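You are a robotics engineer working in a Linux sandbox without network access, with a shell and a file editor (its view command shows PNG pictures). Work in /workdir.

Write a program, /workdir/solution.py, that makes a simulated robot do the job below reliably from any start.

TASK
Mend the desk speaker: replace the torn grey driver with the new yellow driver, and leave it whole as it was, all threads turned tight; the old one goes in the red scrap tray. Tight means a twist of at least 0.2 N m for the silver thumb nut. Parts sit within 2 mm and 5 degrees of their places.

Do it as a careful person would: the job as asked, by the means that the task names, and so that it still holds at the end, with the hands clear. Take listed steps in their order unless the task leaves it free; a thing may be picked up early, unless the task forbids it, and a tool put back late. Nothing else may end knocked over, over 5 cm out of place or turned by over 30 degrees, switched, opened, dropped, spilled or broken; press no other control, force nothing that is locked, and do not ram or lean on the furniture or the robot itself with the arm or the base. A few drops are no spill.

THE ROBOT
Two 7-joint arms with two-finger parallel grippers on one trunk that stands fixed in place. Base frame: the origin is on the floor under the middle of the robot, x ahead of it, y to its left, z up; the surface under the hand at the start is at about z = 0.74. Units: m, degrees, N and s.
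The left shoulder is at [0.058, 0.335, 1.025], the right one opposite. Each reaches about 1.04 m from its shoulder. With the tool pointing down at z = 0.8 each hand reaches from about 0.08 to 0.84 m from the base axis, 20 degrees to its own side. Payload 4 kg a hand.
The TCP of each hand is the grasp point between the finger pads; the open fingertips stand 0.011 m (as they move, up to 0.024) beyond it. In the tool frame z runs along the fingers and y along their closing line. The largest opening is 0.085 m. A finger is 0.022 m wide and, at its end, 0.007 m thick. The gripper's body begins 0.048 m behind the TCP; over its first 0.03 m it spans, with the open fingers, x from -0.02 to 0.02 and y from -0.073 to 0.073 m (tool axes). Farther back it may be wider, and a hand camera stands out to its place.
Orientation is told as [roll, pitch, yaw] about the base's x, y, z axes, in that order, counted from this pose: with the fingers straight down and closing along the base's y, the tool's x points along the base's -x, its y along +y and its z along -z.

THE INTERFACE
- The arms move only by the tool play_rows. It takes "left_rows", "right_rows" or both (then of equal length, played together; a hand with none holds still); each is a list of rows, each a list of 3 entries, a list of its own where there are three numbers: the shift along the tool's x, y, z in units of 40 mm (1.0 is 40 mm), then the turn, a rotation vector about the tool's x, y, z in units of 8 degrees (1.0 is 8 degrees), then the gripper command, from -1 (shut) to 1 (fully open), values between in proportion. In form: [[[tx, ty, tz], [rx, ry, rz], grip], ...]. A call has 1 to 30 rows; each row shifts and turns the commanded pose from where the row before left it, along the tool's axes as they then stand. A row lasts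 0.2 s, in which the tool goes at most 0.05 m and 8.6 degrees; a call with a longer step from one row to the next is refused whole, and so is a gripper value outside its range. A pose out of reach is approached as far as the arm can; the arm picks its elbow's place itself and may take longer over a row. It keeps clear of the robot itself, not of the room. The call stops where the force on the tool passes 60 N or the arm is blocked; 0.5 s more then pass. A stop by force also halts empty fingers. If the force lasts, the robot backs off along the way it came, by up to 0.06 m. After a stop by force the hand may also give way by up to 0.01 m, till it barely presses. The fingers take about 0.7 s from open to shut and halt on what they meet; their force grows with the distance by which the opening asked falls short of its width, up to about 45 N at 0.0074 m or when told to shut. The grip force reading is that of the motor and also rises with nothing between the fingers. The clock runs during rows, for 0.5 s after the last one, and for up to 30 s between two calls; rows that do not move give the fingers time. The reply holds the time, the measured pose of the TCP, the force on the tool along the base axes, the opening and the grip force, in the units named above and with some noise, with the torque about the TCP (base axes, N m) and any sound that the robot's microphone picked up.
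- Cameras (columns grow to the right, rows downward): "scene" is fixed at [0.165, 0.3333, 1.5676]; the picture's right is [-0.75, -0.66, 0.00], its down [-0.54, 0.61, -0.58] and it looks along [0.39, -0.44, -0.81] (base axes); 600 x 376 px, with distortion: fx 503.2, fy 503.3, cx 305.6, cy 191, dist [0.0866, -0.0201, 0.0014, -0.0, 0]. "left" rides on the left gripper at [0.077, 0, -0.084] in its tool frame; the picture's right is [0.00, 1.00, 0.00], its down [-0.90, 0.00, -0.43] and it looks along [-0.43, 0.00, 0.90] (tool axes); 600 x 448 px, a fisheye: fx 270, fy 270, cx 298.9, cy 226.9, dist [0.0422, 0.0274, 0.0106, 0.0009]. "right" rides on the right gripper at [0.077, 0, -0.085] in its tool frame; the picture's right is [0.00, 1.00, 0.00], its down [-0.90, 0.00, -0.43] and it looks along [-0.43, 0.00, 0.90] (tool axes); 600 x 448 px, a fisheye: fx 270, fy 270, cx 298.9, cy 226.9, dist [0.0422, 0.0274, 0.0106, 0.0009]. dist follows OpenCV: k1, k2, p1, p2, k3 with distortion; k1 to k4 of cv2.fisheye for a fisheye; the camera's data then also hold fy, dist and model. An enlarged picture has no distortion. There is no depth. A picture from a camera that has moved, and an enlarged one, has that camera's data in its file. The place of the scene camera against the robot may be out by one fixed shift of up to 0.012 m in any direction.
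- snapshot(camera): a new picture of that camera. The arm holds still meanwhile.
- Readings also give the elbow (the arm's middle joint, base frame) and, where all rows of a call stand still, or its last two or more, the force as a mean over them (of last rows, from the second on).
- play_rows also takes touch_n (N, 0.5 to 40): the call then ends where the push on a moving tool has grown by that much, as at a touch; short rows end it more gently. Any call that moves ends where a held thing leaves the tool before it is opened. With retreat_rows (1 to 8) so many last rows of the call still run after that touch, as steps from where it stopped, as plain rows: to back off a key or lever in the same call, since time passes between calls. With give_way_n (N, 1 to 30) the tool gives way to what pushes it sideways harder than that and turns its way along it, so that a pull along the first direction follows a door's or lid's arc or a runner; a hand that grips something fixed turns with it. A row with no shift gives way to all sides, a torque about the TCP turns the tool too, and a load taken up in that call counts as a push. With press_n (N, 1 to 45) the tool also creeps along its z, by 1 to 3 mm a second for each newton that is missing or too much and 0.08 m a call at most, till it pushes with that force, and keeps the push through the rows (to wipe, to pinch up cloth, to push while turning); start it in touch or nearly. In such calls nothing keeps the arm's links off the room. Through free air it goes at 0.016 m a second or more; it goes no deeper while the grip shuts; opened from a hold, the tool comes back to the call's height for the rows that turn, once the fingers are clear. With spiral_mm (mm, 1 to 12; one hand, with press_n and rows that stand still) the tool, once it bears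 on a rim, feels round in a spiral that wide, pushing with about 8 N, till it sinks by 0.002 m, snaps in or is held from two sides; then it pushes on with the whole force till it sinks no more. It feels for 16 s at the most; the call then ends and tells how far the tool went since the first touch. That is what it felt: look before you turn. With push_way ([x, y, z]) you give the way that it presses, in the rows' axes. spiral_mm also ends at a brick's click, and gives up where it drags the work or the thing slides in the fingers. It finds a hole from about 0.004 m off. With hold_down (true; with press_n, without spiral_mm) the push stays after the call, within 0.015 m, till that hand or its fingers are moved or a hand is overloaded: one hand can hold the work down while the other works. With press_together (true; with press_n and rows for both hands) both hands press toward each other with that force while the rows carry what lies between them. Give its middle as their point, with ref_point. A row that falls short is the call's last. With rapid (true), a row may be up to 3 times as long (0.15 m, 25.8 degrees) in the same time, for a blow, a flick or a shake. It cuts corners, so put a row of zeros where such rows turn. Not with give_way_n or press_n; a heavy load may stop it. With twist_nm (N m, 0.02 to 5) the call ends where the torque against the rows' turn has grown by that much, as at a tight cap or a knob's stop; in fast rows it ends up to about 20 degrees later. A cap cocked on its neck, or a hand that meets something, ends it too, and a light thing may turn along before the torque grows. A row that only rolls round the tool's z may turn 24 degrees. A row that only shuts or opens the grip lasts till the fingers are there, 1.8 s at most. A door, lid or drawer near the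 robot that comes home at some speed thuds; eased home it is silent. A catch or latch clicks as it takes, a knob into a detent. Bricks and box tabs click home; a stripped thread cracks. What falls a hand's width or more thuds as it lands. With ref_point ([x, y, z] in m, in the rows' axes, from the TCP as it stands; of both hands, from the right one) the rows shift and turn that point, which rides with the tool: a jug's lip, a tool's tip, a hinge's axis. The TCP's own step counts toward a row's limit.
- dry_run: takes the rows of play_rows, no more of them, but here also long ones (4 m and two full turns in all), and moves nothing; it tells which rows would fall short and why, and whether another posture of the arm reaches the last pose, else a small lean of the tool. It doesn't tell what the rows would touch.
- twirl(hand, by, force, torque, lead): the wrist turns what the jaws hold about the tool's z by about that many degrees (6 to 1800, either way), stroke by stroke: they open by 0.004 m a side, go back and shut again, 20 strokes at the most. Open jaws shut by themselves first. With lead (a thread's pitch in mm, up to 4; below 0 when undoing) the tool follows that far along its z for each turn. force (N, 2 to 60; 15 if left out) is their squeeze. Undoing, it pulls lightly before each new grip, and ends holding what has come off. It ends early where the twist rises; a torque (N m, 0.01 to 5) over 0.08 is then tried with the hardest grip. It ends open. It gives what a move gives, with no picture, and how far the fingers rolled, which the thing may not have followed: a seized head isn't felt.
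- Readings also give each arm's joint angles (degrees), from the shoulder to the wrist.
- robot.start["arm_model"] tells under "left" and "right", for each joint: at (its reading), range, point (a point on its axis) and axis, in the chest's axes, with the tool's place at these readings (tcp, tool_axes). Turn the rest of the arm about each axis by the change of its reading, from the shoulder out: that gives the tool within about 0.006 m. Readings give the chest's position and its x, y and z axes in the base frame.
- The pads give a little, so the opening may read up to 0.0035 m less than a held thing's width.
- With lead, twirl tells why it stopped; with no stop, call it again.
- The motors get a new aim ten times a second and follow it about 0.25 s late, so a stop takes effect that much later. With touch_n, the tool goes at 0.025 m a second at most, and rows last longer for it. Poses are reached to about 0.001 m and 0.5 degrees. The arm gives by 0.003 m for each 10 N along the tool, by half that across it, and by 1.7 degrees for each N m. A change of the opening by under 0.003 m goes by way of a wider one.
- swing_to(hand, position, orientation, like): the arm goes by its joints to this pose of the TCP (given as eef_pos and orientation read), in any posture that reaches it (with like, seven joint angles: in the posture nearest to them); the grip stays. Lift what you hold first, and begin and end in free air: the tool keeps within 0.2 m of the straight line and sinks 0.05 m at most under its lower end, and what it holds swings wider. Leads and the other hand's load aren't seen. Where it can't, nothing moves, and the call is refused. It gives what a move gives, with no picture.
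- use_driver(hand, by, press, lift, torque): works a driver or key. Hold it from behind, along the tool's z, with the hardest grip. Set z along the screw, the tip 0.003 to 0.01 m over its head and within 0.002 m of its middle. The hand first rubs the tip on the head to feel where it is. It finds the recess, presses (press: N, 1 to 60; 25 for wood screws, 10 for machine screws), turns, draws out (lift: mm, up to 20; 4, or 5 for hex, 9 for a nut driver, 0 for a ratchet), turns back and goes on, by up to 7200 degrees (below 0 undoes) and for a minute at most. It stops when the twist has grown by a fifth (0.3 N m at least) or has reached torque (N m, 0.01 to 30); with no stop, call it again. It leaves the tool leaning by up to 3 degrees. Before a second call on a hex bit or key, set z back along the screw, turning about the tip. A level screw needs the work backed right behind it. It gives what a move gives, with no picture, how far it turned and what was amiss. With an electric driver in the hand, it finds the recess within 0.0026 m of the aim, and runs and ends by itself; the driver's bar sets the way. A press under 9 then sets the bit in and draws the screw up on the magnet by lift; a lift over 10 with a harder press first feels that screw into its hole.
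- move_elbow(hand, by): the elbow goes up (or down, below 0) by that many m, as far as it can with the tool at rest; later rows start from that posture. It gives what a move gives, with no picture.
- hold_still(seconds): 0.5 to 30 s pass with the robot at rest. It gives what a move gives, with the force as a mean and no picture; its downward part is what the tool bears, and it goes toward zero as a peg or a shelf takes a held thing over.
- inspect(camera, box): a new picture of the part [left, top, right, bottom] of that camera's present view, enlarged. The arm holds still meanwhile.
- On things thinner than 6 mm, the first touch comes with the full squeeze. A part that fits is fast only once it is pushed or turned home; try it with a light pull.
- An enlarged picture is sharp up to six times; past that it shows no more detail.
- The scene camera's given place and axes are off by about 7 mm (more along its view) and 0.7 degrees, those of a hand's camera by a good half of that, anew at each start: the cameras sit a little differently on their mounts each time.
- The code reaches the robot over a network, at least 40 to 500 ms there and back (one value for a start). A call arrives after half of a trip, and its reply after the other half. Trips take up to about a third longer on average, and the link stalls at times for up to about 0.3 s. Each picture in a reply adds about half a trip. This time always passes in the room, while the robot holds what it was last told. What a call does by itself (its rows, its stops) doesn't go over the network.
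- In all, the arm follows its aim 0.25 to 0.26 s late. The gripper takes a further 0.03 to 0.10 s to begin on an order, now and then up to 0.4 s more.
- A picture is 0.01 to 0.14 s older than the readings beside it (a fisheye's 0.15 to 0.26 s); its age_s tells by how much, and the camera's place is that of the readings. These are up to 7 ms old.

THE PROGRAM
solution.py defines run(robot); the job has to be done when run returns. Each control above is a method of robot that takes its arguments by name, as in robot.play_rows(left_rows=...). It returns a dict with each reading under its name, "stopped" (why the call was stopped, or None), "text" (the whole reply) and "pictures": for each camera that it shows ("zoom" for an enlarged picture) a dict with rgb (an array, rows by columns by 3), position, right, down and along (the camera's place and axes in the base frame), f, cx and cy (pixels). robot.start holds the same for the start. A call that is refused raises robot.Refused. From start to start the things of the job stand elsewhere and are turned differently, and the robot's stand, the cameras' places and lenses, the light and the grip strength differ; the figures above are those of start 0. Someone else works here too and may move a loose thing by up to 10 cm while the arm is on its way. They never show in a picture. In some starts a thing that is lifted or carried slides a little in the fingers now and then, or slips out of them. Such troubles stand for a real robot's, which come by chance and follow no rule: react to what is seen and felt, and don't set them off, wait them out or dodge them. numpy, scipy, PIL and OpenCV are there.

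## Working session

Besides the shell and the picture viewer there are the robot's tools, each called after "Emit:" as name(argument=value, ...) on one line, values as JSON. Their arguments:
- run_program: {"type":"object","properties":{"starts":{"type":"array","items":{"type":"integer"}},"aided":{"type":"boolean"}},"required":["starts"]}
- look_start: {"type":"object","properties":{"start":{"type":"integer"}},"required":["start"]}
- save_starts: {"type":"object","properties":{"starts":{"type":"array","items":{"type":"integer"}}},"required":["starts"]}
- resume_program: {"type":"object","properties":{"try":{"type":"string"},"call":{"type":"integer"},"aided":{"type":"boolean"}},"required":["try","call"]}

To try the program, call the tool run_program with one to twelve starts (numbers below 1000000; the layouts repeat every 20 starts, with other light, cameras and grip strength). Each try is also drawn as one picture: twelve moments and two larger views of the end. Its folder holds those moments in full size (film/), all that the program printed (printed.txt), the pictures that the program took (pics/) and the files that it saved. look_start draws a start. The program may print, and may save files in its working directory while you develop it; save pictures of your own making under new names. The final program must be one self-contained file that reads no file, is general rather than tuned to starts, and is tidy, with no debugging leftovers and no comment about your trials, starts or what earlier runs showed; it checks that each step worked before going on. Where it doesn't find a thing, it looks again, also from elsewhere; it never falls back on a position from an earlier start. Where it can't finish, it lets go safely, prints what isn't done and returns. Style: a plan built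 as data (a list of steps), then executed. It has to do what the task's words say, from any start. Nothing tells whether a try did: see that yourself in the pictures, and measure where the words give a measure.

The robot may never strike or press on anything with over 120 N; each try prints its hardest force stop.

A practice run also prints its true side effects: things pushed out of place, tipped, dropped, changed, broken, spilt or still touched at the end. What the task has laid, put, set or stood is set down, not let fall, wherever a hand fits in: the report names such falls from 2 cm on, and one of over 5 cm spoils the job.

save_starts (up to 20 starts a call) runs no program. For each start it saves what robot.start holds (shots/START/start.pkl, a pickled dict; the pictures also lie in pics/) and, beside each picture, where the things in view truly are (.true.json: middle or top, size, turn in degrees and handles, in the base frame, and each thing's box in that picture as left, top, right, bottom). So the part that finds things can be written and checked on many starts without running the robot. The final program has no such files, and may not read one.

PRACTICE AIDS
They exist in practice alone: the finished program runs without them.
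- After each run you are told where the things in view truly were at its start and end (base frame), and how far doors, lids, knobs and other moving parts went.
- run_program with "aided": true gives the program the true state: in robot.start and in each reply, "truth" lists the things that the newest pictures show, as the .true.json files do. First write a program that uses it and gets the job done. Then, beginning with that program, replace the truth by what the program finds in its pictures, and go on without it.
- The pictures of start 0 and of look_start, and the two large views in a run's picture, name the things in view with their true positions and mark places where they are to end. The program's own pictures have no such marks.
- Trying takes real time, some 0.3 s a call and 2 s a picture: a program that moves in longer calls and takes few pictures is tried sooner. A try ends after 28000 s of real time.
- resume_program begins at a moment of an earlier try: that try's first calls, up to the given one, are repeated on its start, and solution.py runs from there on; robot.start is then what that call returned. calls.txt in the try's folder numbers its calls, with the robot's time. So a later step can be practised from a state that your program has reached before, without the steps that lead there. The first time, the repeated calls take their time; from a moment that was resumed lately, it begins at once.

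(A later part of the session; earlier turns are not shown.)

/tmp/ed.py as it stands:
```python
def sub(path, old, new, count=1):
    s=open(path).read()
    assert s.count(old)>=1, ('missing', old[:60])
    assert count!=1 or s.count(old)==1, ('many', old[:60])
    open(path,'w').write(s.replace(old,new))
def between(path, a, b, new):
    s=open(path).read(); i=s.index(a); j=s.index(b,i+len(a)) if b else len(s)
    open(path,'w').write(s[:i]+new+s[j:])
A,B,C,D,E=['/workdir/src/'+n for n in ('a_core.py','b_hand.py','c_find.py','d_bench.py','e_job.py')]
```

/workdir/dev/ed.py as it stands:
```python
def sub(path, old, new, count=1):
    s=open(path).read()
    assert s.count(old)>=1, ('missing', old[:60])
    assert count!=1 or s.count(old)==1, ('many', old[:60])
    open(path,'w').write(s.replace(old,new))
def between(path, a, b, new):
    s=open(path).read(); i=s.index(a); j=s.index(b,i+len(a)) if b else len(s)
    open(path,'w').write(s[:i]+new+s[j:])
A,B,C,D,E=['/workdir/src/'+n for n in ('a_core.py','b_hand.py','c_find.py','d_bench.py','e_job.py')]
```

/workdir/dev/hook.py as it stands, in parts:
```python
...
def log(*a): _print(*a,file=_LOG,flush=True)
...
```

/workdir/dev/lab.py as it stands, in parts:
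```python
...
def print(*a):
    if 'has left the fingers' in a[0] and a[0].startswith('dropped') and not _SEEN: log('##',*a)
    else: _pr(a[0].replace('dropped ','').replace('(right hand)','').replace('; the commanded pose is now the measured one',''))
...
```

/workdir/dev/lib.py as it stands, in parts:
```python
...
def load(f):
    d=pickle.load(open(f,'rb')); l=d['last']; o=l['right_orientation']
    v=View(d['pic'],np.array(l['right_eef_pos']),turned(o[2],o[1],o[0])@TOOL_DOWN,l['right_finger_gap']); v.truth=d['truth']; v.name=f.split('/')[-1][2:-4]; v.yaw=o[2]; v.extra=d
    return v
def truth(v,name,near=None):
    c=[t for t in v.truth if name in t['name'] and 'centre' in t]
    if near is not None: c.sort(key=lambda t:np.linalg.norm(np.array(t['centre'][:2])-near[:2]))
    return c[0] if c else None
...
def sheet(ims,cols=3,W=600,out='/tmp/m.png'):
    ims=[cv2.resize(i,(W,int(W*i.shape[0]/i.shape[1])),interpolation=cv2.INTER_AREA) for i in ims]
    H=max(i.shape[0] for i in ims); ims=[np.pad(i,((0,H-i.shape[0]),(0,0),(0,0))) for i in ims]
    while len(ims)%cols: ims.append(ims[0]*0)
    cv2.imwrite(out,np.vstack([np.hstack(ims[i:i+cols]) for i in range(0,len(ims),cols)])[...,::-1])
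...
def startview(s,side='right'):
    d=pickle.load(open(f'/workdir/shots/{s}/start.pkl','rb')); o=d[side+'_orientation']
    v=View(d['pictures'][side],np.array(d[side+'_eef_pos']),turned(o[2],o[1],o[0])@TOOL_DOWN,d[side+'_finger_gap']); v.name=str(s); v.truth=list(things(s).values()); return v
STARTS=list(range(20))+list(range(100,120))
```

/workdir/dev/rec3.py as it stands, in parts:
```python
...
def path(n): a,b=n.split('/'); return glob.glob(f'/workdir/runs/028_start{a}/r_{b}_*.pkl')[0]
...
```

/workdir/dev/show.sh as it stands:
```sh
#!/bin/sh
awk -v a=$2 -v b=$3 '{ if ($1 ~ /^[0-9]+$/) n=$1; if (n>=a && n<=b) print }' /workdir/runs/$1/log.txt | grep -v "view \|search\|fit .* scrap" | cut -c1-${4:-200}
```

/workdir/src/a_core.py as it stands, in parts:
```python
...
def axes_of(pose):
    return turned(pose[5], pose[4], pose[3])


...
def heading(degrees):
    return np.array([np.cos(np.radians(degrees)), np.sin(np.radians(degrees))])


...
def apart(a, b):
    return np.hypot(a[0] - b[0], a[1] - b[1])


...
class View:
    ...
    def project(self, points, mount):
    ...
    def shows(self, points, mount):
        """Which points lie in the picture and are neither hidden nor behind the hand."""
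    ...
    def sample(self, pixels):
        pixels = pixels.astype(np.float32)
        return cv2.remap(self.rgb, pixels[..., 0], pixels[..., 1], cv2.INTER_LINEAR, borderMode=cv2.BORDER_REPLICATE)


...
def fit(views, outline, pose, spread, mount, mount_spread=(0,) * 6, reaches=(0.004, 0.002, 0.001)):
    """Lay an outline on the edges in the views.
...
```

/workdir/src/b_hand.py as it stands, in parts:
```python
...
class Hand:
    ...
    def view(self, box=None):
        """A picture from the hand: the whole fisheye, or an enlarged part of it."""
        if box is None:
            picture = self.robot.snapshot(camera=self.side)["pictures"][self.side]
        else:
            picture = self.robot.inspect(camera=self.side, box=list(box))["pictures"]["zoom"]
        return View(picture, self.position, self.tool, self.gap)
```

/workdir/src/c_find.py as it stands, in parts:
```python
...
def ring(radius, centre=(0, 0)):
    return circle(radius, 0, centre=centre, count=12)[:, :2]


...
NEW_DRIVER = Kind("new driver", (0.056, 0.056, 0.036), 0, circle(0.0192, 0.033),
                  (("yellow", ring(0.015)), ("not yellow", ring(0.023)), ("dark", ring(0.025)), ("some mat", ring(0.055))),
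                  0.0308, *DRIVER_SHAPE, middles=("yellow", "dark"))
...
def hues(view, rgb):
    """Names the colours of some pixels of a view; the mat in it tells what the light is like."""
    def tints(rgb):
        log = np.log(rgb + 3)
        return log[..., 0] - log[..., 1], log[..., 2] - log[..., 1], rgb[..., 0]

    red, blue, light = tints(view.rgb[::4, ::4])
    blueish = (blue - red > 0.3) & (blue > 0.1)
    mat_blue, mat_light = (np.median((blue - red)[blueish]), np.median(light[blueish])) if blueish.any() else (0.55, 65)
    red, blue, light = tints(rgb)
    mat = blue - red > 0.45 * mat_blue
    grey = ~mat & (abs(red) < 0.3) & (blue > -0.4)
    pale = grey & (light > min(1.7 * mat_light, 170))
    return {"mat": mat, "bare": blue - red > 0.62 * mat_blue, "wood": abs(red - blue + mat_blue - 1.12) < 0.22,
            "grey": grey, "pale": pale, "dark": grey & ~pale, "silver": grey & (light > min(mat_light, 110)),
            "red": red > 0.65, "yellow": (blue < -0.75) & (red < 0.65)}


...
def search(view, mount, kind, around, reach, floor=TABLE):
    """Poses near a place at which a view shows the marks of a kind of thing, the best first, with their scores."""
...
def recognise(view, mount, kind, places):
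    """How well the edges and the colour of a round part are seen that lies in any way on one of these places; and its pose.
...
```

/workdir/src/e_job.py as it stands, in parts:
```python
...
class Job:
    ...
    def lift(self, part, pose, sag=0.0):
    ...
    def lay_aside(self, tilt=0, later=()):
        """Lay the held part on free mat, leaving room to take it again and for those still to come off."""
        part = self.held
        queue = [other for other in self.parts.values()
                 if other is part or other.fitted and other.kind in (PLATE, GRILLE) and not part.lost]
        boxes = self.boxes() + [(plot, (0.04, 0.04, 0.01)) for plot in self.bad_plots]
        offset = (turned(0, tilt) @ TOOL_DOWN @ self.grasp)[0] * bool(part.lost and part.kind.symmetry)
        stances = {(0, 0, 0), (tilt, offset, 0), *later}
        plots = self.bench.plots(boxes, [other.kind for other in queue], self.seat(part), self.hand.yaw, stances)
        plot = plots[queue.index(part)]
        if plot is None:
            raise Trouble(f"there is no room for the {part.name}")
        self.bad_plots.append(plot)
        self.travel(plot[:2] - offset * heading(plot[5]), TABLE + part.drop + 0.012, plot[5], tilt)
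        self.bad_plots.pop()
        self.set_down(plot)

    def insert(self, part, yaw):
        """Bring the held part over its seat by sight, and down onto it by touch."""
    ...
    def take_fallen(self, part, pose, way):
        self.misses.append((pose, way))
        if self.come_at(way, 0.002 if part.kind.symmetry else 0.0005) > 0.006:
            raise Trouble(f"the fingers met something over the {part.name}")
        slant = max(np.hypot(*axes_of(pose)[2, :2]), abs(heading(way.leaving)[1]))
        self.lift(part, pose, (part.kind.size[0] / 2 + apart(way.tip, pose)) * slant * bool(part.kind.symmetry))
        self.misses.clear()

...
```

Emit:
run_program(starts=[6,13,14,2], aided=true)

```text
start 6: the program ran to its end; ended at 1312 s after 1015 calls; force stops 0; side effects: none; picture: runs/043_start6/film.png
truly, at the start (base frame, m): wooden speaker cabinet middle [0.45, -0.242, 0.796], turned -116.0 degrees; new yellow driver middle [0.474, -0.383, 0.758], turned -101.0 degrees; black clamp plate middle [0.461, -0.22, 0.82], turned -116.0 degrees; silver grille middle [0.461, -0.22, 0.826], turned -116.0 degrees; red rubber washer middle [0.481, -0.178, 0.835], turned -116.0 degrees; red rubber washer middle [0.44, -0.263, 0.835], turned -116.0 degrees; silver thumb nut middle [0.481, -0.178, 0.847], turned -116.0 degrees; silver thumb nut middle [0.44, -0.263, 0.847], turned -116.0 degrees; torn grey driver middle [0.461, -0.22, 0.8], turned -116.0 degrees; scrap top [0.462, -0.03, 0.744], turned -17.0 degrees; red scrap tray middle [0.462, -0.03, 0.755], turned -17.0 degrees; red silicone pad middle [0.325, 0.255, 0.744], turned 0.0 degrees; desk speaker leaflet middle [0.688, -0.155, 0.873], turned -93.0 degrees; press plate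 middle [0.495, 0.265, 0.757], turned -90.0 degrees
truly, at the end (base frame, m): wooden speaker cabinet middle [0.446, -0.24, 0.796], turned -111.0 degrees; new yellow driver middle [0.474, -0.383, 0.758], turned -101.0 degrees; black clamp plate middle [0.455, -0.218, 0.82], turned -111.0 degrees; silver grille middle [0.455, -0.218, 0.826], turned -111.0 degrees; red rubber washer middle [0.561, -0.206, 0.749], turned 138.0 degrees; red rubber washer middle [0.438, -0.262, 0.835], turned -107.0 degrees; silver thumb nut middle [0.34, -0.03, 0.747], turned 23.0 degrees; silver thumb nut middle [0.35, -0.36, 0.747], turned 50.0 degrees; torn grey driver middle [0.455, -0.218, 0.8], turned -111.0 degrees; scrap top [0.459, -0.034, 0.744], turned -18.0 degrees; red scrap tray middle [0.459, -0.034, 0.755], turned -18.0 degrees; yellow buffer middle [0.342, 0.4, 0.746], turned -90.0 degrees; yellow buffer middle [0.342, 0.455, 0.746], turned -90.0 degrees; black thumb nut middle [0.282, 0.389, 0.747], turned -90.0 degrees; black thumb nut middle [0.282, 0.451, 0.747], turned -90.0 degrees; desk speaker leaflet middle [0.688, -0.155, 0.873], turned -93.0 degrees
326 inner nut: the fingers haven't closed on the inner nut
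LAB inner nut ok 236s | 65 (51,9,80 t167 y-12) p-180 e1 0/0>0 r1 | 128 (-72,-162,10 t167 y9) p-180 e3 -30/0>50 r15 | 151 (45,-136,13 t90 y-37) p-90 e3 0/0>50 r37 | 179 (-79,-160,7 t0 y61) p0 e1 0/0>0 r30 | 199 (-43,-223,7 t0 y72) p0 e0 0/0>0 r30 => tilt 0 off 1
LAB inner nut ok 163s | 244 (-72,-70,7 t180 y13) p-180 e2 24/0>24 r9 | 267 (-44,-169,7 t180 y-40) p-180 e1 -30/0>50 r17 | 287 (35,-143,13 t90 y-56) p-90 e2 0/0>50 r36 | 314 (-39,-170,7 t0 y59) p0 e1 0/0>0 r30 => tilt 0 off 1
LAB inner nut ok 193s | 346 (1,86,7 t180 y-40) p-180 e1 0/0>0 r-5 D0/0>0 r-77 | 374 (1,86,7 t180 y-40) p-180 e1 0/0>0 r-5 | 402 (-74,-162,7 t180 y84) p-180 e2 -30/0>50 r17 | 424 (38,-130,13 t90 y-46) p-90 e3 0/0>50 r25 | 452 (-80,-162,7 t0 y-11) p0 e0 0/0>0 r30 => tilt 0 off 1
914 outer washer: the outer washer can't be found
LAB outer washer ok 121s | 528 unseen (-70,-0,110 t28 y9) | 603 (-85,-137,4 t0 y48) p0 e1 0/0>0 r18 => tilt 0 off 2
1034 outer washer: the fingers met something over the outer washer
1110 outer washer: the outer washer can't be found
1171 outer washer: the outer washer can't be found
1231 outer washer: the outer washer can't be found
1308 outer washer: the fingers haven't closed on the outer washer
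LAB outer washer FAILED 342s | 633 (-77,88,9 t90 y67) p-90 e1 0/0>50 r-19 D12/0>0 r-6 | 656 (-77,88,9 t90 y67) p-90 e1 0/0>50 r-19 | 671 (-72,95,9 t90 y65) p-90 e1 12/0>12 r-19 D12/0>0 r1 | 688 unseen (-72,95,9 t90 y69) | 771 unseen (-72,95,9 t90 y69) | 853 unseen (-72,95,9 t90 y69) | 934 (-72,95,9 t90 y69) p-90 e246 0/0>0 r10 => tilt 90 off 246

start 13: the program ran to its end; ended at 2250 s after 1359 calls; force stops 1, the hardest at 60 N; side effects: none; picture: runs/043_start13/film.png
truly, at the start (base frame, m): wooden speaker cabinet middle [0.438, -0.146, 0.796], turned -122.0 degrees; new yellow driver middle [0.465, -0.349, 0.758], turned -97.0 degrees; black clamp plate middle [0.45, -0.126, 0.82], turned -122.0 degrees; silver grille middle [0.45, -0.126, 0.826], turned -122.0 degrees; red rubber washer middle [0.475, -0.086, 0.835], turned -122.0 degrees; red rubber washer middle [0.426, -0.166, 0.835], turned -122.0 degrees; silver thumb nut middle [0.475, -0.086, 0.847], turned -122.0 degrees; silver thumb nut middle [0.426, -0.166, 0.847], turned -122.0 degrees; torn grey driver middle [0.45, -0.126, 0.8], turned -122.0 degrees; scrap top [0.51, 0.105, 0.744], turned -90.0 degrees; red scrap tray middle [0.51, 0.105, 0.755], turned -90.0 degrees; desk speaker leaflet middle [0.694, -0.126, 0.873], turned -89.0 degrees; press plate middle [0.495, 0.315, 0.757], turned -90.0 degrees; red silicone pad middle [0.325, 0.305, 0.744], turned 0.0 degrees
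truly, at the end (base frame, m): wooden speaker cabinet middle [0.44, -0.146, 0.796], turned -121.0 degrees; new yellow driver middle [0.53, -0.009, 0.758], turned 72.0 degrees; black clamp plate middle [0.33, -0.039, 0.742], turned -80.0 degrees; silver grille middle [0.342, -0.31, 0.745], turned -140.0 degrees; red rubber washer middle [0.41, 0.03, 0.744], turned -76.0 degrees; red rubber washer middle [0.52, -0.269, 0.744], turned -57.0 degrees; silver thumb nut middle [0.279, -0.12, 0.747], turned 25.0 degrees; silver thumb nut middle [0.499, -0.249, 0.747], turned -102.0 degrees; torn grey driver middle [0.508, 0.105, 0.762], turned 112.0 degrees; scrap top [0.51, 0.105, 0.744], turned -90.0 degrees; desk speaker leaflet middle [0.694, -0.126, 0.873], turned -89.0 degrees; red scrap tray middle [0.51, 0.105, 0.755], turned -90.0 degrees; black thumb nut middle [0.282, 0.439, 0.747], turned -90.0 degrees; yellow buffer middle [0.342, 0.45, 0.746], turned -90.0 degrees; black thumb nut middle [0.282, 0.501, 0.747], turned -90.0 degrees; yellow buffer middle [0.342, 0.505, 0.746], turned -90.0 degrees
LAB inner nut ok 151s | 67 (124,99,13 t90 y38) p-90 e1 0/0>0 r21 | 91 (29,-153,13 t90 y40) p-90 e2 0/0>50 r47 | 128 (-79,-137,7 t0 y-33) p0 e1 0/0>0 r16 => tilt 0 off 0
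LAB inner nut ok 64s | 158 (22,-100,7 t0 y-58) p0 e1 12/0>12 r17 => tilt 0 off 1
LAB inner nut ok 166s | 192 (-20,39,83 t90 y0) p-90 e2 -12/0>-12 r3 | 224 (24,-163,13 t90 y60) p-90 e2 0/0>50 r50 | 261 (-78,-136,7 t0 y-68) p0 e1 0/0>0 r15 => tilt 0 off 1
LAB outer washer ok 160s | 340 (-39,-70,9 t90 y-80) p-90 e1 24/0>24 r2 | 395 (-107,-124,9 t90 y-60) p-90 e1 0/0>50 r18 | 412 (-75,-145,4 t0 y64) p0 e1 0/0>0 r17 => tilt 0 off 0
LAB outer washer ok 129s | 442 (78,188,9 t90 y11) p-90 e1 24/0>24 r17 | 470 (-101,-145,9 t90 y10) p-90 e2 0/0>50 r41 | 487 (-49,-155,4 t180 y79) p0 e0 0/0>0 r25 => tilt 180 off 0
LAB outer washer ok 89s | 517 (-16,-185,9 t90 y-33) p-90 e2 20/0>-30 r35 | 535 (-91,-163,4 t180 y43) p0 e0 0/0>0 r25 => tilt 180 off 1
LAB old driver ok 128s | 596 (-134,-164,23 t69 y-12) p-68 e13 0/0>50 r36 | 644 (-205,-190,18 t0 y49) p0 e0 0/0>0 r38 => tilt 0 off 0
1373 new driver: the new driver can't be found
1530 new driver: stopped in row 14 : the force on the tool passed its limit at 60 N (the readings are from after the stop)
1991 new driver: stopped in row 14 : the held thing left the tool
LAB new driver ok 931s | 688 unseen (-23,-3,79 t41 y47) | 795 (-23,-3,80 t46 y46) p-68 e13 0/0>0 r27 | 916 (-165,-4,22 t69 y34) p-68 e14 0/0>0 r7 | 937 (136,130,23 t69 y44) p-68 e13 0/0>50 r36 | 973 (-98,-253,18 t0 y66) p-68 e5 0/0>50 r129 | 1002 (210,96,23 t69 y30) p-68 e14 20/0>-30 r29 | 1024 (-172,-252,18 t0 y50) p-68 e4 0/0>50 r94 | 1054 (128,200,23 t69 y18) p-68 e14 20/0>-30 r81 | 1076 (-89,-245,18 t0 y41) p-68 e5 0/0>50 r125 | 1110 (208,96,23 t69 y5) p-68 e14 20/0>-30 r29 | 1132 (-166,-260,18 t0 y36) p-68 e5 0/0>50 r106 | 1165 (120,199,23 t69 y9) p-68 e14 20/0>-30 r77 | 1187 (112,199,23 t69 y47) p-68 e14 0/0>0 r-10 D0/0>0 r16 | 1220 (125,184,22 t69 y49) p-68 e14 0/0>0 r7 |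 1255 (155,104,22 t69 y88) p-68 e13 20/0>-30 r7 | 1278 (-165,-264,18 t0 y-71) p0 e2 0/0>0 r98 => tilt 0 off 2
LAB new driver ok 61s | 1332 (91,147,18 t0 y-7) p0 e1 0/0>0 r30 => tilt 0 off 0

start 14: the program ran to its end; ended at 684 s after 560 calls; force stops 0; side effects: sp nut1 on the floor; picture: runs/043_start14/film.png
truly, at the start (base frame, m): wooden speaker cabinet middle [0.403, -0.348, 0.796], turned -68.0 degrees; new yellow driver middle [0.453, -0.466, 0.758], turned -91.0 degrees; black clamp plate middle [0.394, -0.325, 0.82], turned -68.0 degrees; silver grille middle [0.394, -0.325, 0.826], turned -68.0 degrees; red rubber washer middle [0.377, -0.282, 0.835], turned -68.0 degrees; red rubber washer middle [0.412, -0.369, 0.835], turned -68.0 degrees; silver thumb nut middle [0.377, -0.282, 0.847], turned -68.0 degrees; silver thumb nut middle [0.412, -0.369, 0.847], turned -68.0 degrees; torn grey driver middle [0.394, -0.325, 0.8], turned -68.0 degrees; scrap top [0.419, -0.073, 0.744], turned 180.0 degrees; red scrap tray middle [0.419, -0.073, 0.755], turned 180.0 degrees; red silicone pad middle [0.325, 0.205, 0.744], turned 0.0 degrees; press plate middle [0.495, 0.215, 0.757], turned -90.0 degrees; desk speaker leaflet middle [0.646, -0.244, 0.873], turned -78.0 degrees
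truly, at the end (base frame, m): wooden speaker cabinet middle [0.395, -0.35, 0.796], turned -63.0 degrees; new yellow driver middle [0.457, -0.47, 0.758], turned -100.0 degrees; black clamp plate middle [0.384, -0.328, 0.82], turned -63.0 degrees; silver grille middle [0.384, -0.328, 0.827], turned -63.0 degrees; red rubber washer middle [0.363, -0.286, 0.835], turned -63.0 degrees; red rubber washer middle [0.406, -0.37, 0.836], turned -55.0 degrees; silver thumb nut middle [0.363, -0.286, 0.847], turned -63.0 degrees; silver thumb nut middle [-0.444, -0.363, 0.007], turned -77.0 degrees; torn grey driver middle [0.384, -0.328, 0.8], turned -63.0 degrees; scrap top [0.419, -0.073, 0.744], turned 180.0 degrees; red scrap tray middle [0.419, -0.073, 0.755], turned 180.0 degrees; yellow buffer middle [0.342, 0.405, 0.746], turned -90.0 degrees; black thumb nut middle [0.282, 0.401, 0.747], turned -90.0 degrees; yellow buffer middle [0.342, 0.35, 0.746], turned -90.0 degrees; black thumb nut middle [0.282, 0.339, 0.747], turned -90.0 degrees; desk speaker leaflet middle [0.646, -0.244, 0.873], turned -78.0 degrees
LAB inner nut ok 88s | 76 (22,22,100 t17 y-2) p0 e2 0/0>0 r13 => tilt 0 off 4
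332 inner nut: the inner nut can't be found
420 inner nut: the inner nut can't be found
504 inner nut: the inner nut can't be found
590 inner nut: the inner nut can't be found
675 inner nut: the inner nut can't be found
LAB inner nut FAILED 431s | 145 unseen (-72,1,107 t0 y-1) | 224 unseen (-71,-0,107 t0 y-0) | 305 unseen (-71,-1,107 t0 y0) | 390 unseen (-71,-0,107 t0 y0) | 477 unseen (-71,-1,107 t0 y0) => tilt 0 off 94

start 2: the program ran to its end; ended at 1537 s after 753 calls; force stops 0; side effects: none; picture: runs/043_start2/film.png
truly, at the start (base frame, m): wooden speaker cabinet middle [0.449, -0.02, 0.796], turned -101.0 degrees; new yellow driver middle [0.476, -0.258, 0.758], turned -97.0 degrees; black clamp plate middle [0.453, 0.003, 0.82], turned -101.0 degrees; silver grille middle [0.453, 0.003, 0.826], turned -101.0 degrees; red rubber washer middle [0.462, 0.05, 0.835], turned -101.0 degrees; red rubber washer middle [0.445, -0.043, 0.835], turned -101.0 degrees; silver thumb nut middle [0.462, 0.05, 0.847], turned -101.0 degrees; silver thumb nut middle [0.445, -0.043, 0.847], turned -101.0 degrees; torn grey driver middle [0.453, 0.003, 0.8], turned -101.0 degrees; scrap top [0.56, 0.205, 0.744], turned -90.0 degrees; red scrap tray middle [0.56, 0.205, 0.755], turned -90.0 degrees; desk speaker leaflet middle [0.727, -0.121, 0.873], turned -94.0 degrees; press plate middle [0.545, 0.415, 0.757], turned -90.0 degrees; red silicone pad middle [0.375, 0.405, 0.744], turned 0.0 degrees
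truly, at the end (base frame, m): 
LAB inner nut ok 73s | 66 (-11,9,98 t0 y55) p0 e1 0/0>0 r17 => tilt 0 off 1
233 inner nut: the inner nut isn't where it was seen
301 inner nut: the inner nut has left the fingers
LAB inner nut ok 164s | 100 (188,28,7 t0 y55) p0 e1 0/0>0 r15 | 135 (-39,70,7 t0 y17) p0 e1 -12/0>-12 r7 => tilt 0 off 1
LAB inner nut ok 168s | 200 (-20,12,98 t179 y78) p-180 e0 -30/0>50 r17 | 228 (231,-39,13 t90 y-39) p-90 e2 0/0>50 r42 | 250 (-112,-113,7 t0 y36) p0 e1 0/0>0 r18 => tilt 0 off 1
LAB outer washer ok 64s | 330 (-5,15,95 t1 y15) p0 e2 0/0>0 r15 => tilt 0 off 3
LAB outer washer ok 63s | 364 (-39,-104,4 t180 y-13) p0 e1 0/0>0 r12 => tilt 180 off 0
LAB outer washer ok 90s | 397 (-112,-9,4 t180 y62) p0 e1 -12/0>-12 r5 => tilt 178 off 2
LAB old driver ok 207s | 485 (-24,-1,60 t0 y-1) p-180 e158 -30/0>50 r18 | 508 (-24,-1,60 t0 y-1) p-68 e93 24/0>24 r2 | 530 (-24,-1,60 t0 y-1) p-68 e131 0/0>50 r25 | 550 (-24,-1,60 t0 y-1) p0 e106 0/0>0 r17 => tilt 0 off 125
LAB new driver ok 260s | 597 (229,70,18 t0 y3) p-180 e364 0/0>0 r17 | 634 (229,70,18 t0 y3) p-180 e38 -30/0>50 r41 | 654 (229,70,18 t0 y3) p-68 e278 12/0>12 r14 | 673 (229,70,18 t0 y3) p-68 e239 0/0>50 r25 | 697 (229,70,18 t0 y3) p0 e321 0/0>0 r18 => tilt 0 off 272
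LAB new driver ok 62s | 730 (229,69,18 t0 y3) p0 e297 0/0>0 r16 => tilt 0 off 262
```

```bash
cd /workdir; sh dev/show.sh 043_start13 972 1003 190 | grep "RECOG\|FOUND" | cut -c1-150 | grep -v "driver 0.[0-3][0-9]  [0-9]" | head -30; sh dev/show.sh 043_start13 880 925 190 | grep -v "strays\|circuit\|RECOG\|fit " | cut -c1-190 | tail -22;  sh dev/show.sh 043_start13 1180 1225 190 | grep -v "strays\|circuit\|RECOG\|fit " | cut -c1-190 | tail -22
```

```text
      RECOG 976_examine new driver 0.65 [  0.2778   0.0656   0.7675   0.     -68.6    120.    ] TRUE [0.275, 0.07, 0.758] -55.0 0 0.4s
      RECOG 977_examine new driver 0.60 [  0.2781   0.0666   0.7675   0.     -68.6    126.    ] TRUE [0.275, 0.07, 0.758] -55.0 0 0.5s
      RECOG 978_examine new driver 0.52 [  0.4668   0.1397   0.7715   0.     -68.6     78.    ] 0.2s
      RECOG 979_examine new driver 0.44 [  0.3855  -0.1358   0.8375   0.     -68.6    150.    ] 0.9s
      RECOG 980_examine new driver 0.47 [  0.4647  -0.1165   0.8375   0.     -68.6    186.    ] 1.4s
      RECOG 981_examine new driver 0.40  0.6s
      RECOG 984_examine new driver 0.55 [  0.2793   0.0686   0.7675   0.     -68.6    156.    ] TRUE [0.275, 0.07, 0.758] -55.0 0 0.2s
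      RECOG 987_examine new driver 0.69 [  0.2793   0.0686   0.7675   0.     -68.6    144.    ] TRUE [0.275, 0.07, 0.758] -55.0 0 0.4s
      RECOG 988_examine new driver 0.67 [  0.2796   0.0677   0.7675   0.     -68.6    156.    ] TRUE [0.275, 0.07, 0.758] -55.0 0 0.7s
      RECOG 989_examine new driver 0.53 [  0.4683   0.1007   0.7715   0.     -68.6    180.    ] 0.3s
      RECOG 990_examine new driver 0.49 [  0.378   -0.1733   0.8375   0.     -68.6    150.    ] 1.0s
      RECOG 991_examine new driver 0.63 [  0.4902  -0.1075   0.8375   0.     -68.6     30.    ] 1.4s
      RECOG 995_examine new driver 0.70 [  0.2816   0.0702   0.7675   0.     -68.6    138.    ] TRUE [0.275, 0.07, 0.758] -55.0 0 0.2s
      FOUND [  0.2796   0.0683   0.7675   0.     -68.6    138.    ] ([0.275, 0.07, 0.758], 0) calls 22
      RECOG 1005_examine new driver 0.73 [  0.4046  -0.3624   0.7675   0.     -68.6    300.    ] TRUE [0.412, -0.375, 0.763] -91.0 69 0.3s
      RECOG 1006_examine new driver 0.81 [  0.4058  -0.3623   0.7675   0.     -68.6    300.    ] TRUE [0.412, -0.375, 0.763] -91.0 69 0.4s
      RECOG 1007_examine new driver 0.42 [  0.4897  -0.4969   0.7675   0.     -68.6    186.    ] 0.5s
      RECOG 1009_examine new driver 0.47 [  0.6577  -0.3498   0.7675   0.     -68.6     84.    ] 0.4s
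      RECOG 1010_examine new driver 0.44 [  0.205   -0.4847   0.7675   0.     -68.6      0.    ] 0.8s
      RECOG 1011_examine new driver 0.47 [  0.408   -0.1673   0.8375   0.     -68.6    330.    ] 0.7s
      RECOG 1012_examine new driver 0.51 [  0.4407  -0.109    0.8375   0.     -68.6    336.    ] 0.3s
      RECOG 1013_examine new driver 0.53 [  0.3332  -0.3192   0.7765   0.     -68.6     48.    ] 0.6s
881 travel     1489.4 [ 0.3357 -0.031   0.9604] y-112 e [ 2.2 -1.1  0.4] [ 0.1 -0.  -0. ] F [-0.4, 0.2, 0.1] T 0.01 g 0.0842 0.1 j7 23.0 el -0.232  
894 travel     1505.4 [0.2952 0.0011 0.959 ] y-290 e [-1.2 -0.  -1. ] [0. 0. 0.] F [0.0, -0.3, -0.1] T -0.01 g 0.0842 0.0 j7 -125.9 el -0.0849  
      FOUND [  0.4549  -0.1321   0.8375   0.     -68.6    168.    ] ([0.445, -0.123, 0.82], 46) calls 108
      WAY Way(tip=array([ 0.4549, -0.1321,  0.8335]), yaw=np.float64(-282.0), tilt=0, cant=0, width=np.float64(0.056), opening=np.float64(0.079), rank=7, leaving=0) 0.02707075654288633
904 travel     1517.1 [ 0.4554 -0.1316  0.8963] y-282 e [0.5 0.5 0.3] [-0.1  0.1 -0. ] F [0.2, 0.2, -0.1] T -0.03 g 0.0798 0.0 j7 -90.3 el -0.0786  
905 come_at    1518.4 [ 0.4553 -0.1316  0.8963] y-282 e [0.2 0.3 0.2] [-0.1  0.1 -0. ] F [-0.9, -0.1, 0.4] T 0.0 g 0.0798 0.1 j7 -90.3 el -0.0786  
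906 come_at    1521.2 [ 0.4555 -0.1327  0.8528] y-282 e [ 0.6 -0.6  0. ] [-0.1  0.1 -0.1] F [0.3, 0.0, 0.1] T 0.04 g 0.0798 0.1 j7 -87.1 el -0.0677  
907 lift       1522.7 [ 0.4481 -0.1274  0.8593] y-282 e [-7.   4.9  6.5] [0.9 0.5 0.4] F [-16.1, 5.1, 18.1] T 0.16 g 0.0253 42.4 j7 -87.1 el -0.0733  
908 lift       1526.3 [ 0.4556 -0.1326  0.9061] y-282 e [ 0.5 -0.3  0.6] [-0.  -0.2 -0.2] F [-0.7, 0.2, -0.9] T 0.0 g 0.0087 42.4 j7 -91.0 el -0.0856  
909 travel     1529.9 [0.3586 0.0807 0.8131] y-280 e [-1.4  0.7 10.6] [0.  0.1 0.1] F [0.3, -0.3, 0.1] T 0.02 g 0.0087 42.2 j7 -113.0 el 0.0119 STOP  the force on the tool passed its limit a
## new driver: stopped in row 14 : the force on the tool passed its limit at 60 N (the readings are from after the stop)
910 travel     1535.5 [ 0.4707 -0.1457  1.0398] y-160 e [ 0.7 -1.3 -0.2] [ 0.2  0.2 -0. ] F [-1.0, 0.7, -1.5] T 0.0 g 0.0087 43.1 j7 -12.9 el -0.318  
912 travel     1540.2 [ 0.5012 -0.2961  1.0391] y-325 e [ 1.2 -1.7 -0.9] [-0.1 -0.1  0.3] F [-0.1, 0.0, 0.0] T 0.0 g 0.0087 42.8 j7 -122.8 el -0.188  
914 travel     1544.7 [ 0.5322 -0.0084  0.8127] y-280 e [ 2.2  1.6 10.2] [ 0.  -0.5 -0. ] F [-3.4, -0.9, 18.1] T -0.01 g 0.0087 42.5 j7 -106.6 el -0.0468  
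915 set_down   1545.9 [ 0.5319 -0.0089  0.8129] y-280 e [ 1.2  0.6 38.4] [ 0.  -0.5 -0.1] F [-0.1, 0.0, 0.9] T 0.01 g 0.0087 42.6 j7 -106.8 el -0.0456 STOP  the force on the tool changed by 
916 let_go     1547.5 [ 0.5303 -0.0083  0.8325] y-280 e [-1.6  0.6 -0.4] [-0.2  0.2  0.1] F [0.6, -0.2, -0.6] T -0.01 g 0.0215 0.0 j7 -107.8 el -0.0503  
917 travel     1550.0 [ 0.4246 -0.0618  0.9638] y-308 e [-0.1 -0.8  0.9] [0.  0.5 0. ] F [-0.3, 0.2, 0.6] T 0.03 g 0.0852 0.0 j7 -135.5 el -0.1065  
1180 travel     1977.4 [ 0.5179 -0.3363  0.9179] y-210 e [-0.1 -0.1  1.4] [0.2 0.1 0.2] F [1.0, -0.4, -0.5] T 0.03 g 0.0694 0.1 j7 -32.0 el -0.3572  
1181 come_at    1979.2 [ 0.5174 -0.336   0.9177] y-210 e [-0.6  0.3  0.8] [ 0.1 -0.   0. ] F [0.1, -0.1, -0.1] T 0.0 g 0.0694 0.1 j7 -53.1 el -0.3158  
1182 come_at    1985.7 [ 0.5309 -0.3421  0.7814] y-210 e [ 0.9  1.1 -0.4] [ 0.1 -0.   0. ] F [-0.2, -0.4, 0.6] T -0.03 g 0.0694 0.0 j7 -62.2 el -0.2679  
1183 lift       1987.6 [ 0.5304 -0.3421  0.7812] y-210 e [ 0.1  0.8 -0.5] [-0.  0. -0.] F [-0.2, 0.7, 0.4] T -0.02 g 0.0556 41.8 j7 -62.2 el -0.2679  
1184 travel     1991.1 [ 0.5132 -0.3111  0.9222] y-210 e [ 243.2 -371.1  119.7] [-15.  -26.3   0.2] F [0.4, 0.3, 1.1] T -0.01 g 0.0002 34.9 j7 -36.3 el -0.3475 STOP  the held thing left the 
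      > heard: thud
## new driver: stopped in row 14 : the held thing left the tool
1185 free_hand  1992.3 [ 0.5131 -0.3129  0.9214] y-210 e [-0.1 -1.8 -0.8] [ 0.   0.1 -0.1] F [-0.1, 0.0, -0.4] T 0.01 g 0.0129 0.0 j7 -36.1 el -0.3461  
1186 travel     1996.6 [ 0.4698 -0.1465  1.0403] y-160 e [-0.2 -0.9  0.3] [ 0.2 -0.  -0.1] F [0.2, -0.1, -0.6] T 0.01 g 0.0129 0.1 j7 -11.5 el -0.3145  
1188 travel     2001.7 [ 0.3968 -0.2982  0.961 ] y-339 e [ 0.1 -0.9  1. ] [0.3 0.1 0. ] F [-0.2, 0.5, -0.6] T 0.01 g 0.0853 0.1 j7 -126.8 el -0.1539  
1197 travel     2011.6 [ 0.4545 -0.4199  0.982 ] y-327 e [-1.2 -0.5  0. ] [ 0.1  0.2 -0.1] F [0.8, -0.6, 0.2] T 0.02 g 0.0853 0.0 j7 -103.0 el -0.2174  
1213 travel     2026.0 [ 0.5488 -0.4302  1.04  ] y-281 e [-0.2 -1.9  0.6] [-0.1  0.2 -0. ] F [0.3, 0.1, 0.8] T -0.01 g 0.0853 0.0 j7 -67.6 el -0.2631  
      FOUND [  0.5645  -0.3407   0.7675   0.     -68.6    192.    ] ([0.551, -0.344, 0.763], 69) calls 28
      WAY Way(tip=array([ 0.5645, -0.3407,  0.7635]), yaw=np.float64(-258.0), tilt=0, cant=0, width=np.float64(0.056), opening=np.float64(0.079), rank=7, leaving=0) -0.009898520006726794
      WAY Way(tip=array([ 0.5938, -0.3337,  0.7807]), yaw=np.float64(-339.8657410675883), tilt=0, cant=0, width=0, opening=0, rank=0.0, leaving=0) 0.01633259426096564
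1216 travel     2030.2 [ 0.5946 -0.3338  0.8959] y-340 e [ 0.8 -0.1 -0.1] [ 0.1  0.1 -0. ] F [-1.3, -0.5, 0.4] T 0.0 g 0.0 34.5 j7 -125.1 el -0.1654  
1217 come_at    2031.5 [ 0.5947 -0.3338  0.896 ] y-340 e [ 0.7 -0.   0. ] [ 0.1  0.1 -0. ] F [-1.2, -0.2, -0.3] T -0.02 g 0.0 34.7 j7 -125.1 el -0.1654  
1218 come_at    2036.5 [ 0.5952 -0.3323  0.7964] y-340 e [ 1.4  1.4 -0.3] [0.1 0.1 0.1] F [-0.4, -2.0, -0.4] T -0.02 g 0.0 34.4 j7 -120.3 el -0.1558  
1219 drag       2039.0 [ 0.5599 -0.3335  0.7856] y-340 e [  0.7  -0.2 -11. ] [0.1 0.1 0.1] F [0.1, 0.4, 0.6] T -0.02 g 0.0 35.2 j7 -116.1 el -0.1512  
1220 drag       2040.4 [ 0.5596 -0.3338  0.8067] y-340 e [-0.3 -0.3  1.1] [ 0.1  0.1 -0.1] F [-0.6, -0.1, 0.4] T 0.0 g 0.0 34.1 j7 -117.4 el -0.1503  
1221 travel     2043.2 [ 0.4131 -0.3186  0.9595] y-342 e [-1.   0.8 -0.5] [ 0.  -0.4 -0.1] F [-0.1, 0.1, -0.3] T 0.03 g 0.0852 0.1 j7 -127.8 el -0.1607  
```

```bash
cd /workdir/dev && cat > t_up.py <<'EOF'
from lib import *
import dataclasses
ims=[]
for n in (976,977,984,987,988,995):
    f='/workdir/runs/043_start13/r_%d_examine.pkl'%n
    r=pickle.load(open(f,'rb')); v=load(f.replace('/r_','/z_')); pl=r['places'].astype(float)
    print(n,recognise(v,v.extra['mount'],NEW_DRIVER,pl),recognise(v,v.extra['mount'],dataclasses.replace(NEW_DRIVER,lies=()),pl))
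    h=hues(v,v.rgb); im=v.data['rgb'].copy(); im[h['yellow']&(np.indices(im.shape[:2]).sum(0)%6==0)]=(255,0,255); im[h['grey']&(np.indices(im.shape[:2]).sum(0)%6==0)]=(0,255,0); ims.append(im)
sheet(ims,3,500)
EOF
python3 t_up.py
```

```text
976 (np.float64(0.653387153285895), array([  0.2778,   0.0656,   0.7675,   0.    , -68.6   , 120.    ])) (0.0, None)
977 (np.float64(0.5967724766671958), array([  0.2781,   0.0666,   0.7675,   0.    , -68.6   , 126.    ])) (0.0, None)
984 (np.float64(0.5465402922517524), array([  0.2793,   0.0686,   0.7675,   0.    , -68.6   , 156.    ])) (0.0, None)
987 (np.float64(0.6883433763943586), array([  0.2793,   0.0686,   0.7675,   0.    , -68.6   , 144.    ])) (0.0, None)
988 (np.float64(0.6744066766696515), array([  0.2796,   0.0677,   0.7675,   0.    , -68.6   , 156.    ])) (0.0, None)
995 (np.float64(0.7022912371160995), array([  0.2816,   0.0702,   0.7675,   0.    , -68.6   , 138.    ])) (0.0, None)
```

View /tmp/m.png

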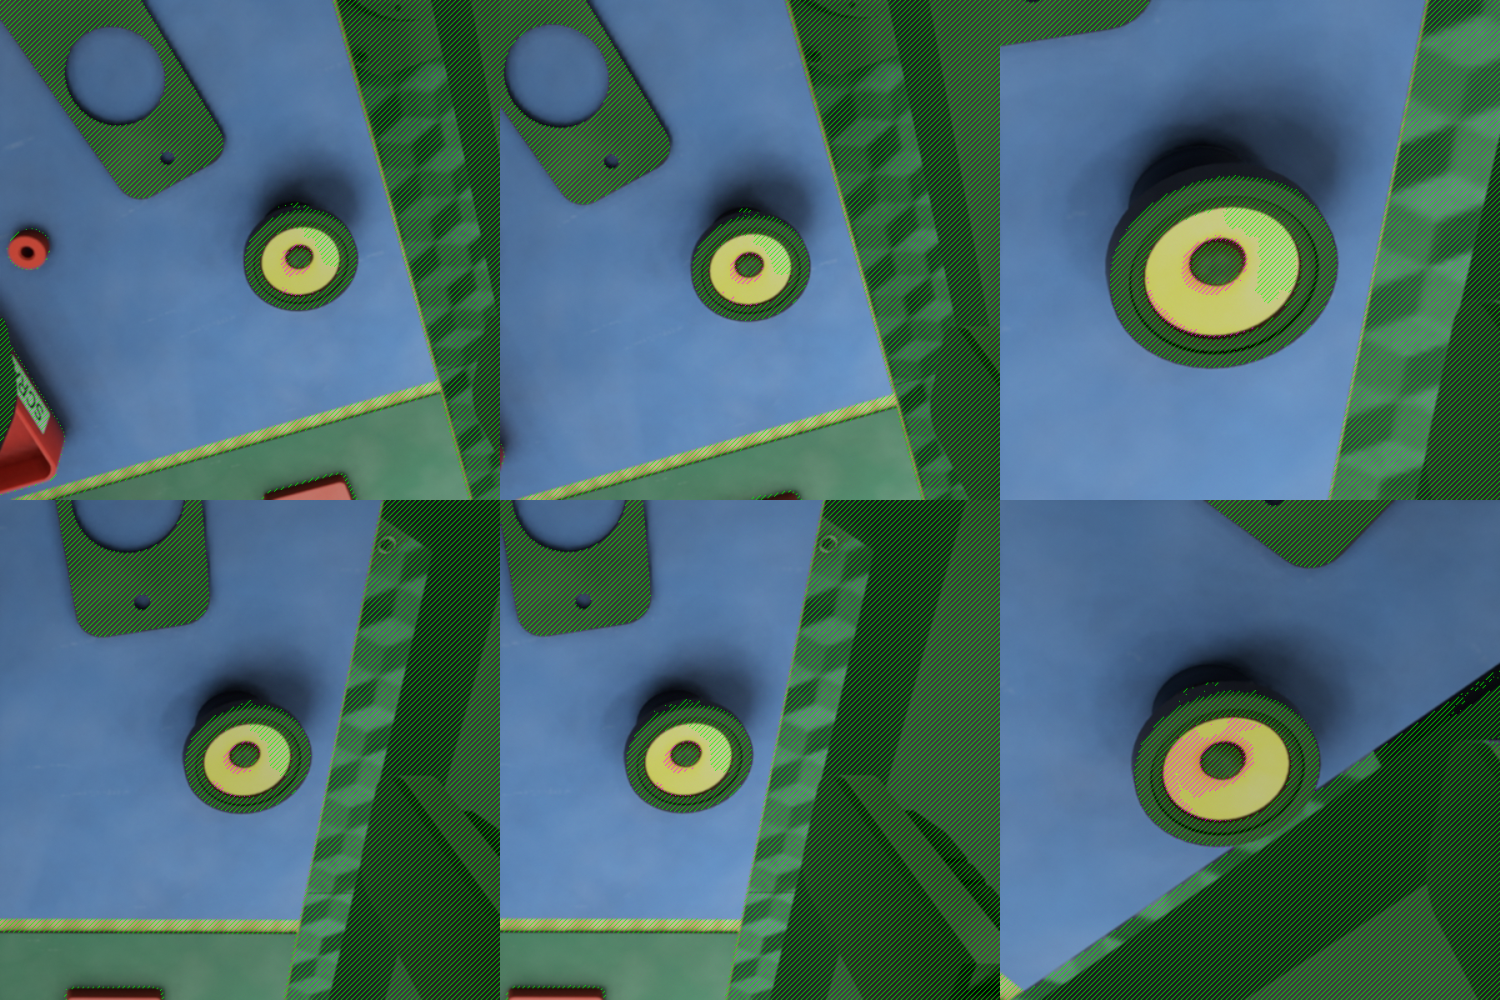

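```bash
cd /workdir/dev && cat > t_yel.py <<'EOF'
from lib import *
import collections
res=collections.defaultdict(list)
def tint(v,m,c,z):
    pts=np.insert(np.vstack([ring(.012),ring(.015)])+c[:2],2,z,1)
    if not v.shows(pts,m).all(): return
    rgb=v.sample(v.project(pts,m)[None])[0]; l=np.log(rgb+3); return l[:,2]-l[:,1],l[:,0]-l[:,1],rgb[:,0]
for d in sorted(glob.glob('/workdir/runs/0[2-4]*')):
    for f in sorted(glob.glob(d+'/z_*above_lying*.pkl')+glob.glob(d+'/z_*vantages*.pkl')+glob.glob(d+'/z_*scrap*.pkl')+glob.glob(d+'/z_*insert*.pkl'))[:60]:
        v=load(f); m=v.extra['mount']
        if m is None or not np.any(m): continue
        for name,step in (('yellow driver','install new'),('grey driver','scrap')):
            t=truth(v,name)
            if t and t['tilt']<3 and step in v.extra['step'] and not v.extra['held'] and t['centre'][2]<.77 and apart(t['centre'],v.tcp)<.03:
                r=tint(v,m,np.array(t['centre']),t['centre'][2]+.014)
                if r: res[name].append((*np.percentile(r[0],[10,50,90]),np.median(r[1]),np.median(r[2]),d[-12:]))
for k,r in res.items():
    r.sort(key=lambda x:x[2] if 'yel' in k else x[0]); print(k,len(r))
    for x in (r[-8:]+r[:2] if 'yel' in k else r[:8]+r[-2:]): print('  ',np.round(x[:5],2),x[5])
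v=load('/workdir/runs/043_start13/z_984_examine.pkl'); r=tint(v,v.extra['mount'],np.array([.275,.07]),.772); print(np.round(r[0],2),np.round(r[1],2))
EOF
timeout 550 python3 t_yel.py
```

```text
grey driver 42
   [ -0.25  -0.23  -0.22   0.14 111.85] s/025_start7
   [ -0.24  -0.23  -0.2    0.13 112.21] s/027_start7
   [ -0.24  -0.23  -0.19   0.13 118.74] s/021_start7
   [-0.24 -0.23 -0.19  0.13 96.45] s/021_start7
   [ -0.24  -0.23  -0.19   0.13 118.16] s/021_start7
   [ -0.24  -0.23  -0.19   0.13 121.58] s/021_start7
   [ -0.24  -0.23  -0.17   0.13 105.04] s/021_start7
   [ -0.23  -0.23  -0.18   0.13 123.04] s/021_start7
   [ -0.11  -0.1   -0.05   0.03 177.9 ] /031_start14
   [ -0.1   -0.09  -0.     0.05 103.86] s/031_start3
yellow driver 30
   [ -1.39  -1.23  -1.15   0.24 129.93] s/031_start2
   [ -1.41  -1.29  -1.14   0.28 160.22] s/022_start1
   [ -1.25  -1.2   -1.13   0.3  173.81] s/025_start5
   [ -1.29  -1.23  -1.12   0.31 164.32] s/022_start5
   [ -1.3   -1.24  -1.11   0.26 144.98] /031_start15
   [ -1.43  -1.25  -1.07   0.26 148.36] /027_start11
   [-1.34 -1.17 -1.05  0.23 92.47] s/031_start3
   [ -1.26  -1.05  -0.96   0.25 141.5 ] /031_start12
   [ -1.79  -1.68  -1.48   0.26 210.19] s/025_start6
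   [ -1.84  -1.6   -1.41   0.26 182.95] s/027_start6
[-0.61 -0.67 -0.63 -0.63 -0.53 -0.4  -0.34 -0.36 -0.37 -0.41 -0.43 -0.52 -0.58 -0.62 -0.63 -0.61 -0.51 -0.37 -0.3  -0.31 -0.36 -0.37 -0.44 -0.5 ] [-0.01 -0.01 -0.   -0.01 -0.01 -0.01 -0.01 -0.01 -0.   -0.01 -0.01 -0.   -0.01 -0.   -0.01 -0.   -0.   -0.01 -0.01 -0.   -0.01 -0.   -0.   -0.01]
```

```bash
cd /workdir && python3 - <<'EOF'
import sys; sys.path.insert(0,'dev')
from ed import *
sub(C,'''"yellow": (blue < -0.75) & (red < 0.65)}''','''"yellow": (blue + np.maximum(red, 0) < -0.27) & (red < 0.65)}''')
sub(E,'''        slant = max(np.hypot(*axes_of(pose)[2, :2]), abs(heading(way.leaving)[1]))
        self.lift(part, pose, (part.kind.size[0] / 2 + apart(way.tip, pose)) * slant * bool(part.kind.symmetry))
''','''        slant = max(np.hypot(*axes_of(pose)[2, :2]), abs(heading(way.leaving)[1])) if part.kind.symmetry else 1.0
        self.lift(part, pose, (part.kind.size[0] / 2 + apart(way.tip, pose)) * slant)
''')
sub(E,"TABLE + part.drop + 0.012, plot[5], tilt)","TABLE + self.hang + 0.012, plot[5], tilt)")
EOF
cd dev; cat > t_yel2.py <<'EOF'
from lib import *
import collections
def spot(view,kind,m):
    for pose,score in search(view,m,kind,view.tcp,0.42):
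        if score>0.62:
            p,_,share=fit([view],kind.outline,pose,(.005,.005,0,0,0,0),m)
            if share>.5: return p
c=collections.Counter()
vs=[startview(s,side) for s in STARTS for side in ('left','right')]
for d in sorted(glob.glob('/workdir/runs/0[2-4]*')):
    for f in sorted(glob.glob(d+'/z_00*vantages*.pkl'))[:2]:
        v=load(f); v.name=f[-40:]
        if v.truth: vs.append(v)
for v in vs:
    p=spot(v,NEW_DRIVER,np.zeros(6)); t=truth(v,'yellow driver')
    k='none' if p is None else 'ok' if t and apart(p,t['centre'])<.015 else 'FALSE'
    c[k]+=1
    if k=='FALSE': print(v.name,p,t and t['centre'])
print(c)
EOF
timeout 280 python3 t_yel2.py; sed 's/^import collections/import collections,lib\n_h=hues\ndef h2(v,rgb):\n    d=_h(v,rgb); l=np.log(rgb+3); d["yellow"]=(l[...,2]-l[...,1]<-.75)\&(l[...,0]-l[...,1]<.65); return d\nlib.hues=h2/' t_yel2.py > /tmp/t_old.py; PYTHONPATH=. timeout 280 python3 /tmp/t_old.py; python3 t_up.py
```

```text
Counter({'ok': 81, 'none': 54})
976 (np.float64(0.8793735833711982), array([0.2748, 0.0701, 0.74  , 0.    , 0.    , 0.    ])) (np.float64(0.8793735833711982), array([0.2748, 0.0701, 0.74  , 0.    , 0.    , 0.    ]))
977 (np.float64(0.8636712322118191), array([0.2751, 0.0711, 0.74  , 0.    , 0.    , 0.    ])) (np.float64(0.8636712322118191), array([0.2751, 0.0711, 0.74  , 0.    , 0.    , 0.    ]))
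984 (np.float64(0.7202461833749045), array([0.2748, 0.0701, 0.74  , 0.    , 0.    , 0.    ])) (np.float64(0.7202461833749045), array([0.2748, 0.0701, 0.74  , 0.    , 0.    , 0.    ]))
987 (np.float64(0.8594185478028895), array([0.2748, 0.0701, 0.74  , 0.    , 0.    , 0.    ])) (np.float64(0.8594185478028895), array([0.2748, 0.0701, 0.74  , 0.    , 0.    , 0.    ]))
988 (np.float64(0.8520294551683608), array([0.2751, 0.0707, 0.74  , 0.    , 0.    , 0.    ])) (np.float64(0.8520294551683608), array([0.2751, 0.0707, 0.74  , 0.    , 0.    , 0.    ]))
995 (np.float64(0.7084123569914258), array([0.2756, 0.0702, 0.74  , 0.    , 0.    , 0.    ])) (np.float64(0.7084123569914258), array([0.2756, 0.0702, 0.74  , 0.    , 0.    , 0.    ]))Traceback (most recent call last):
  File "/tmp/t_old.py", line 1, in <module>
    from lib import *
  File "/workdir/dev/lib.py", line 2, in <module>
    for f in sorted(glob.glob('/workdir/src/[a-d]_*.py')): exec(compile(open(f).read(),f,'exec'))
                                                           ~~~~^^^^^^^^^^^^^^^^^^^^^^^^^^^^^^^^^^
  File "/workdir/src/a_core.py", line 7, in <module>
    import cv2
ModuleNotFoundError: No module named 'cv2'
```

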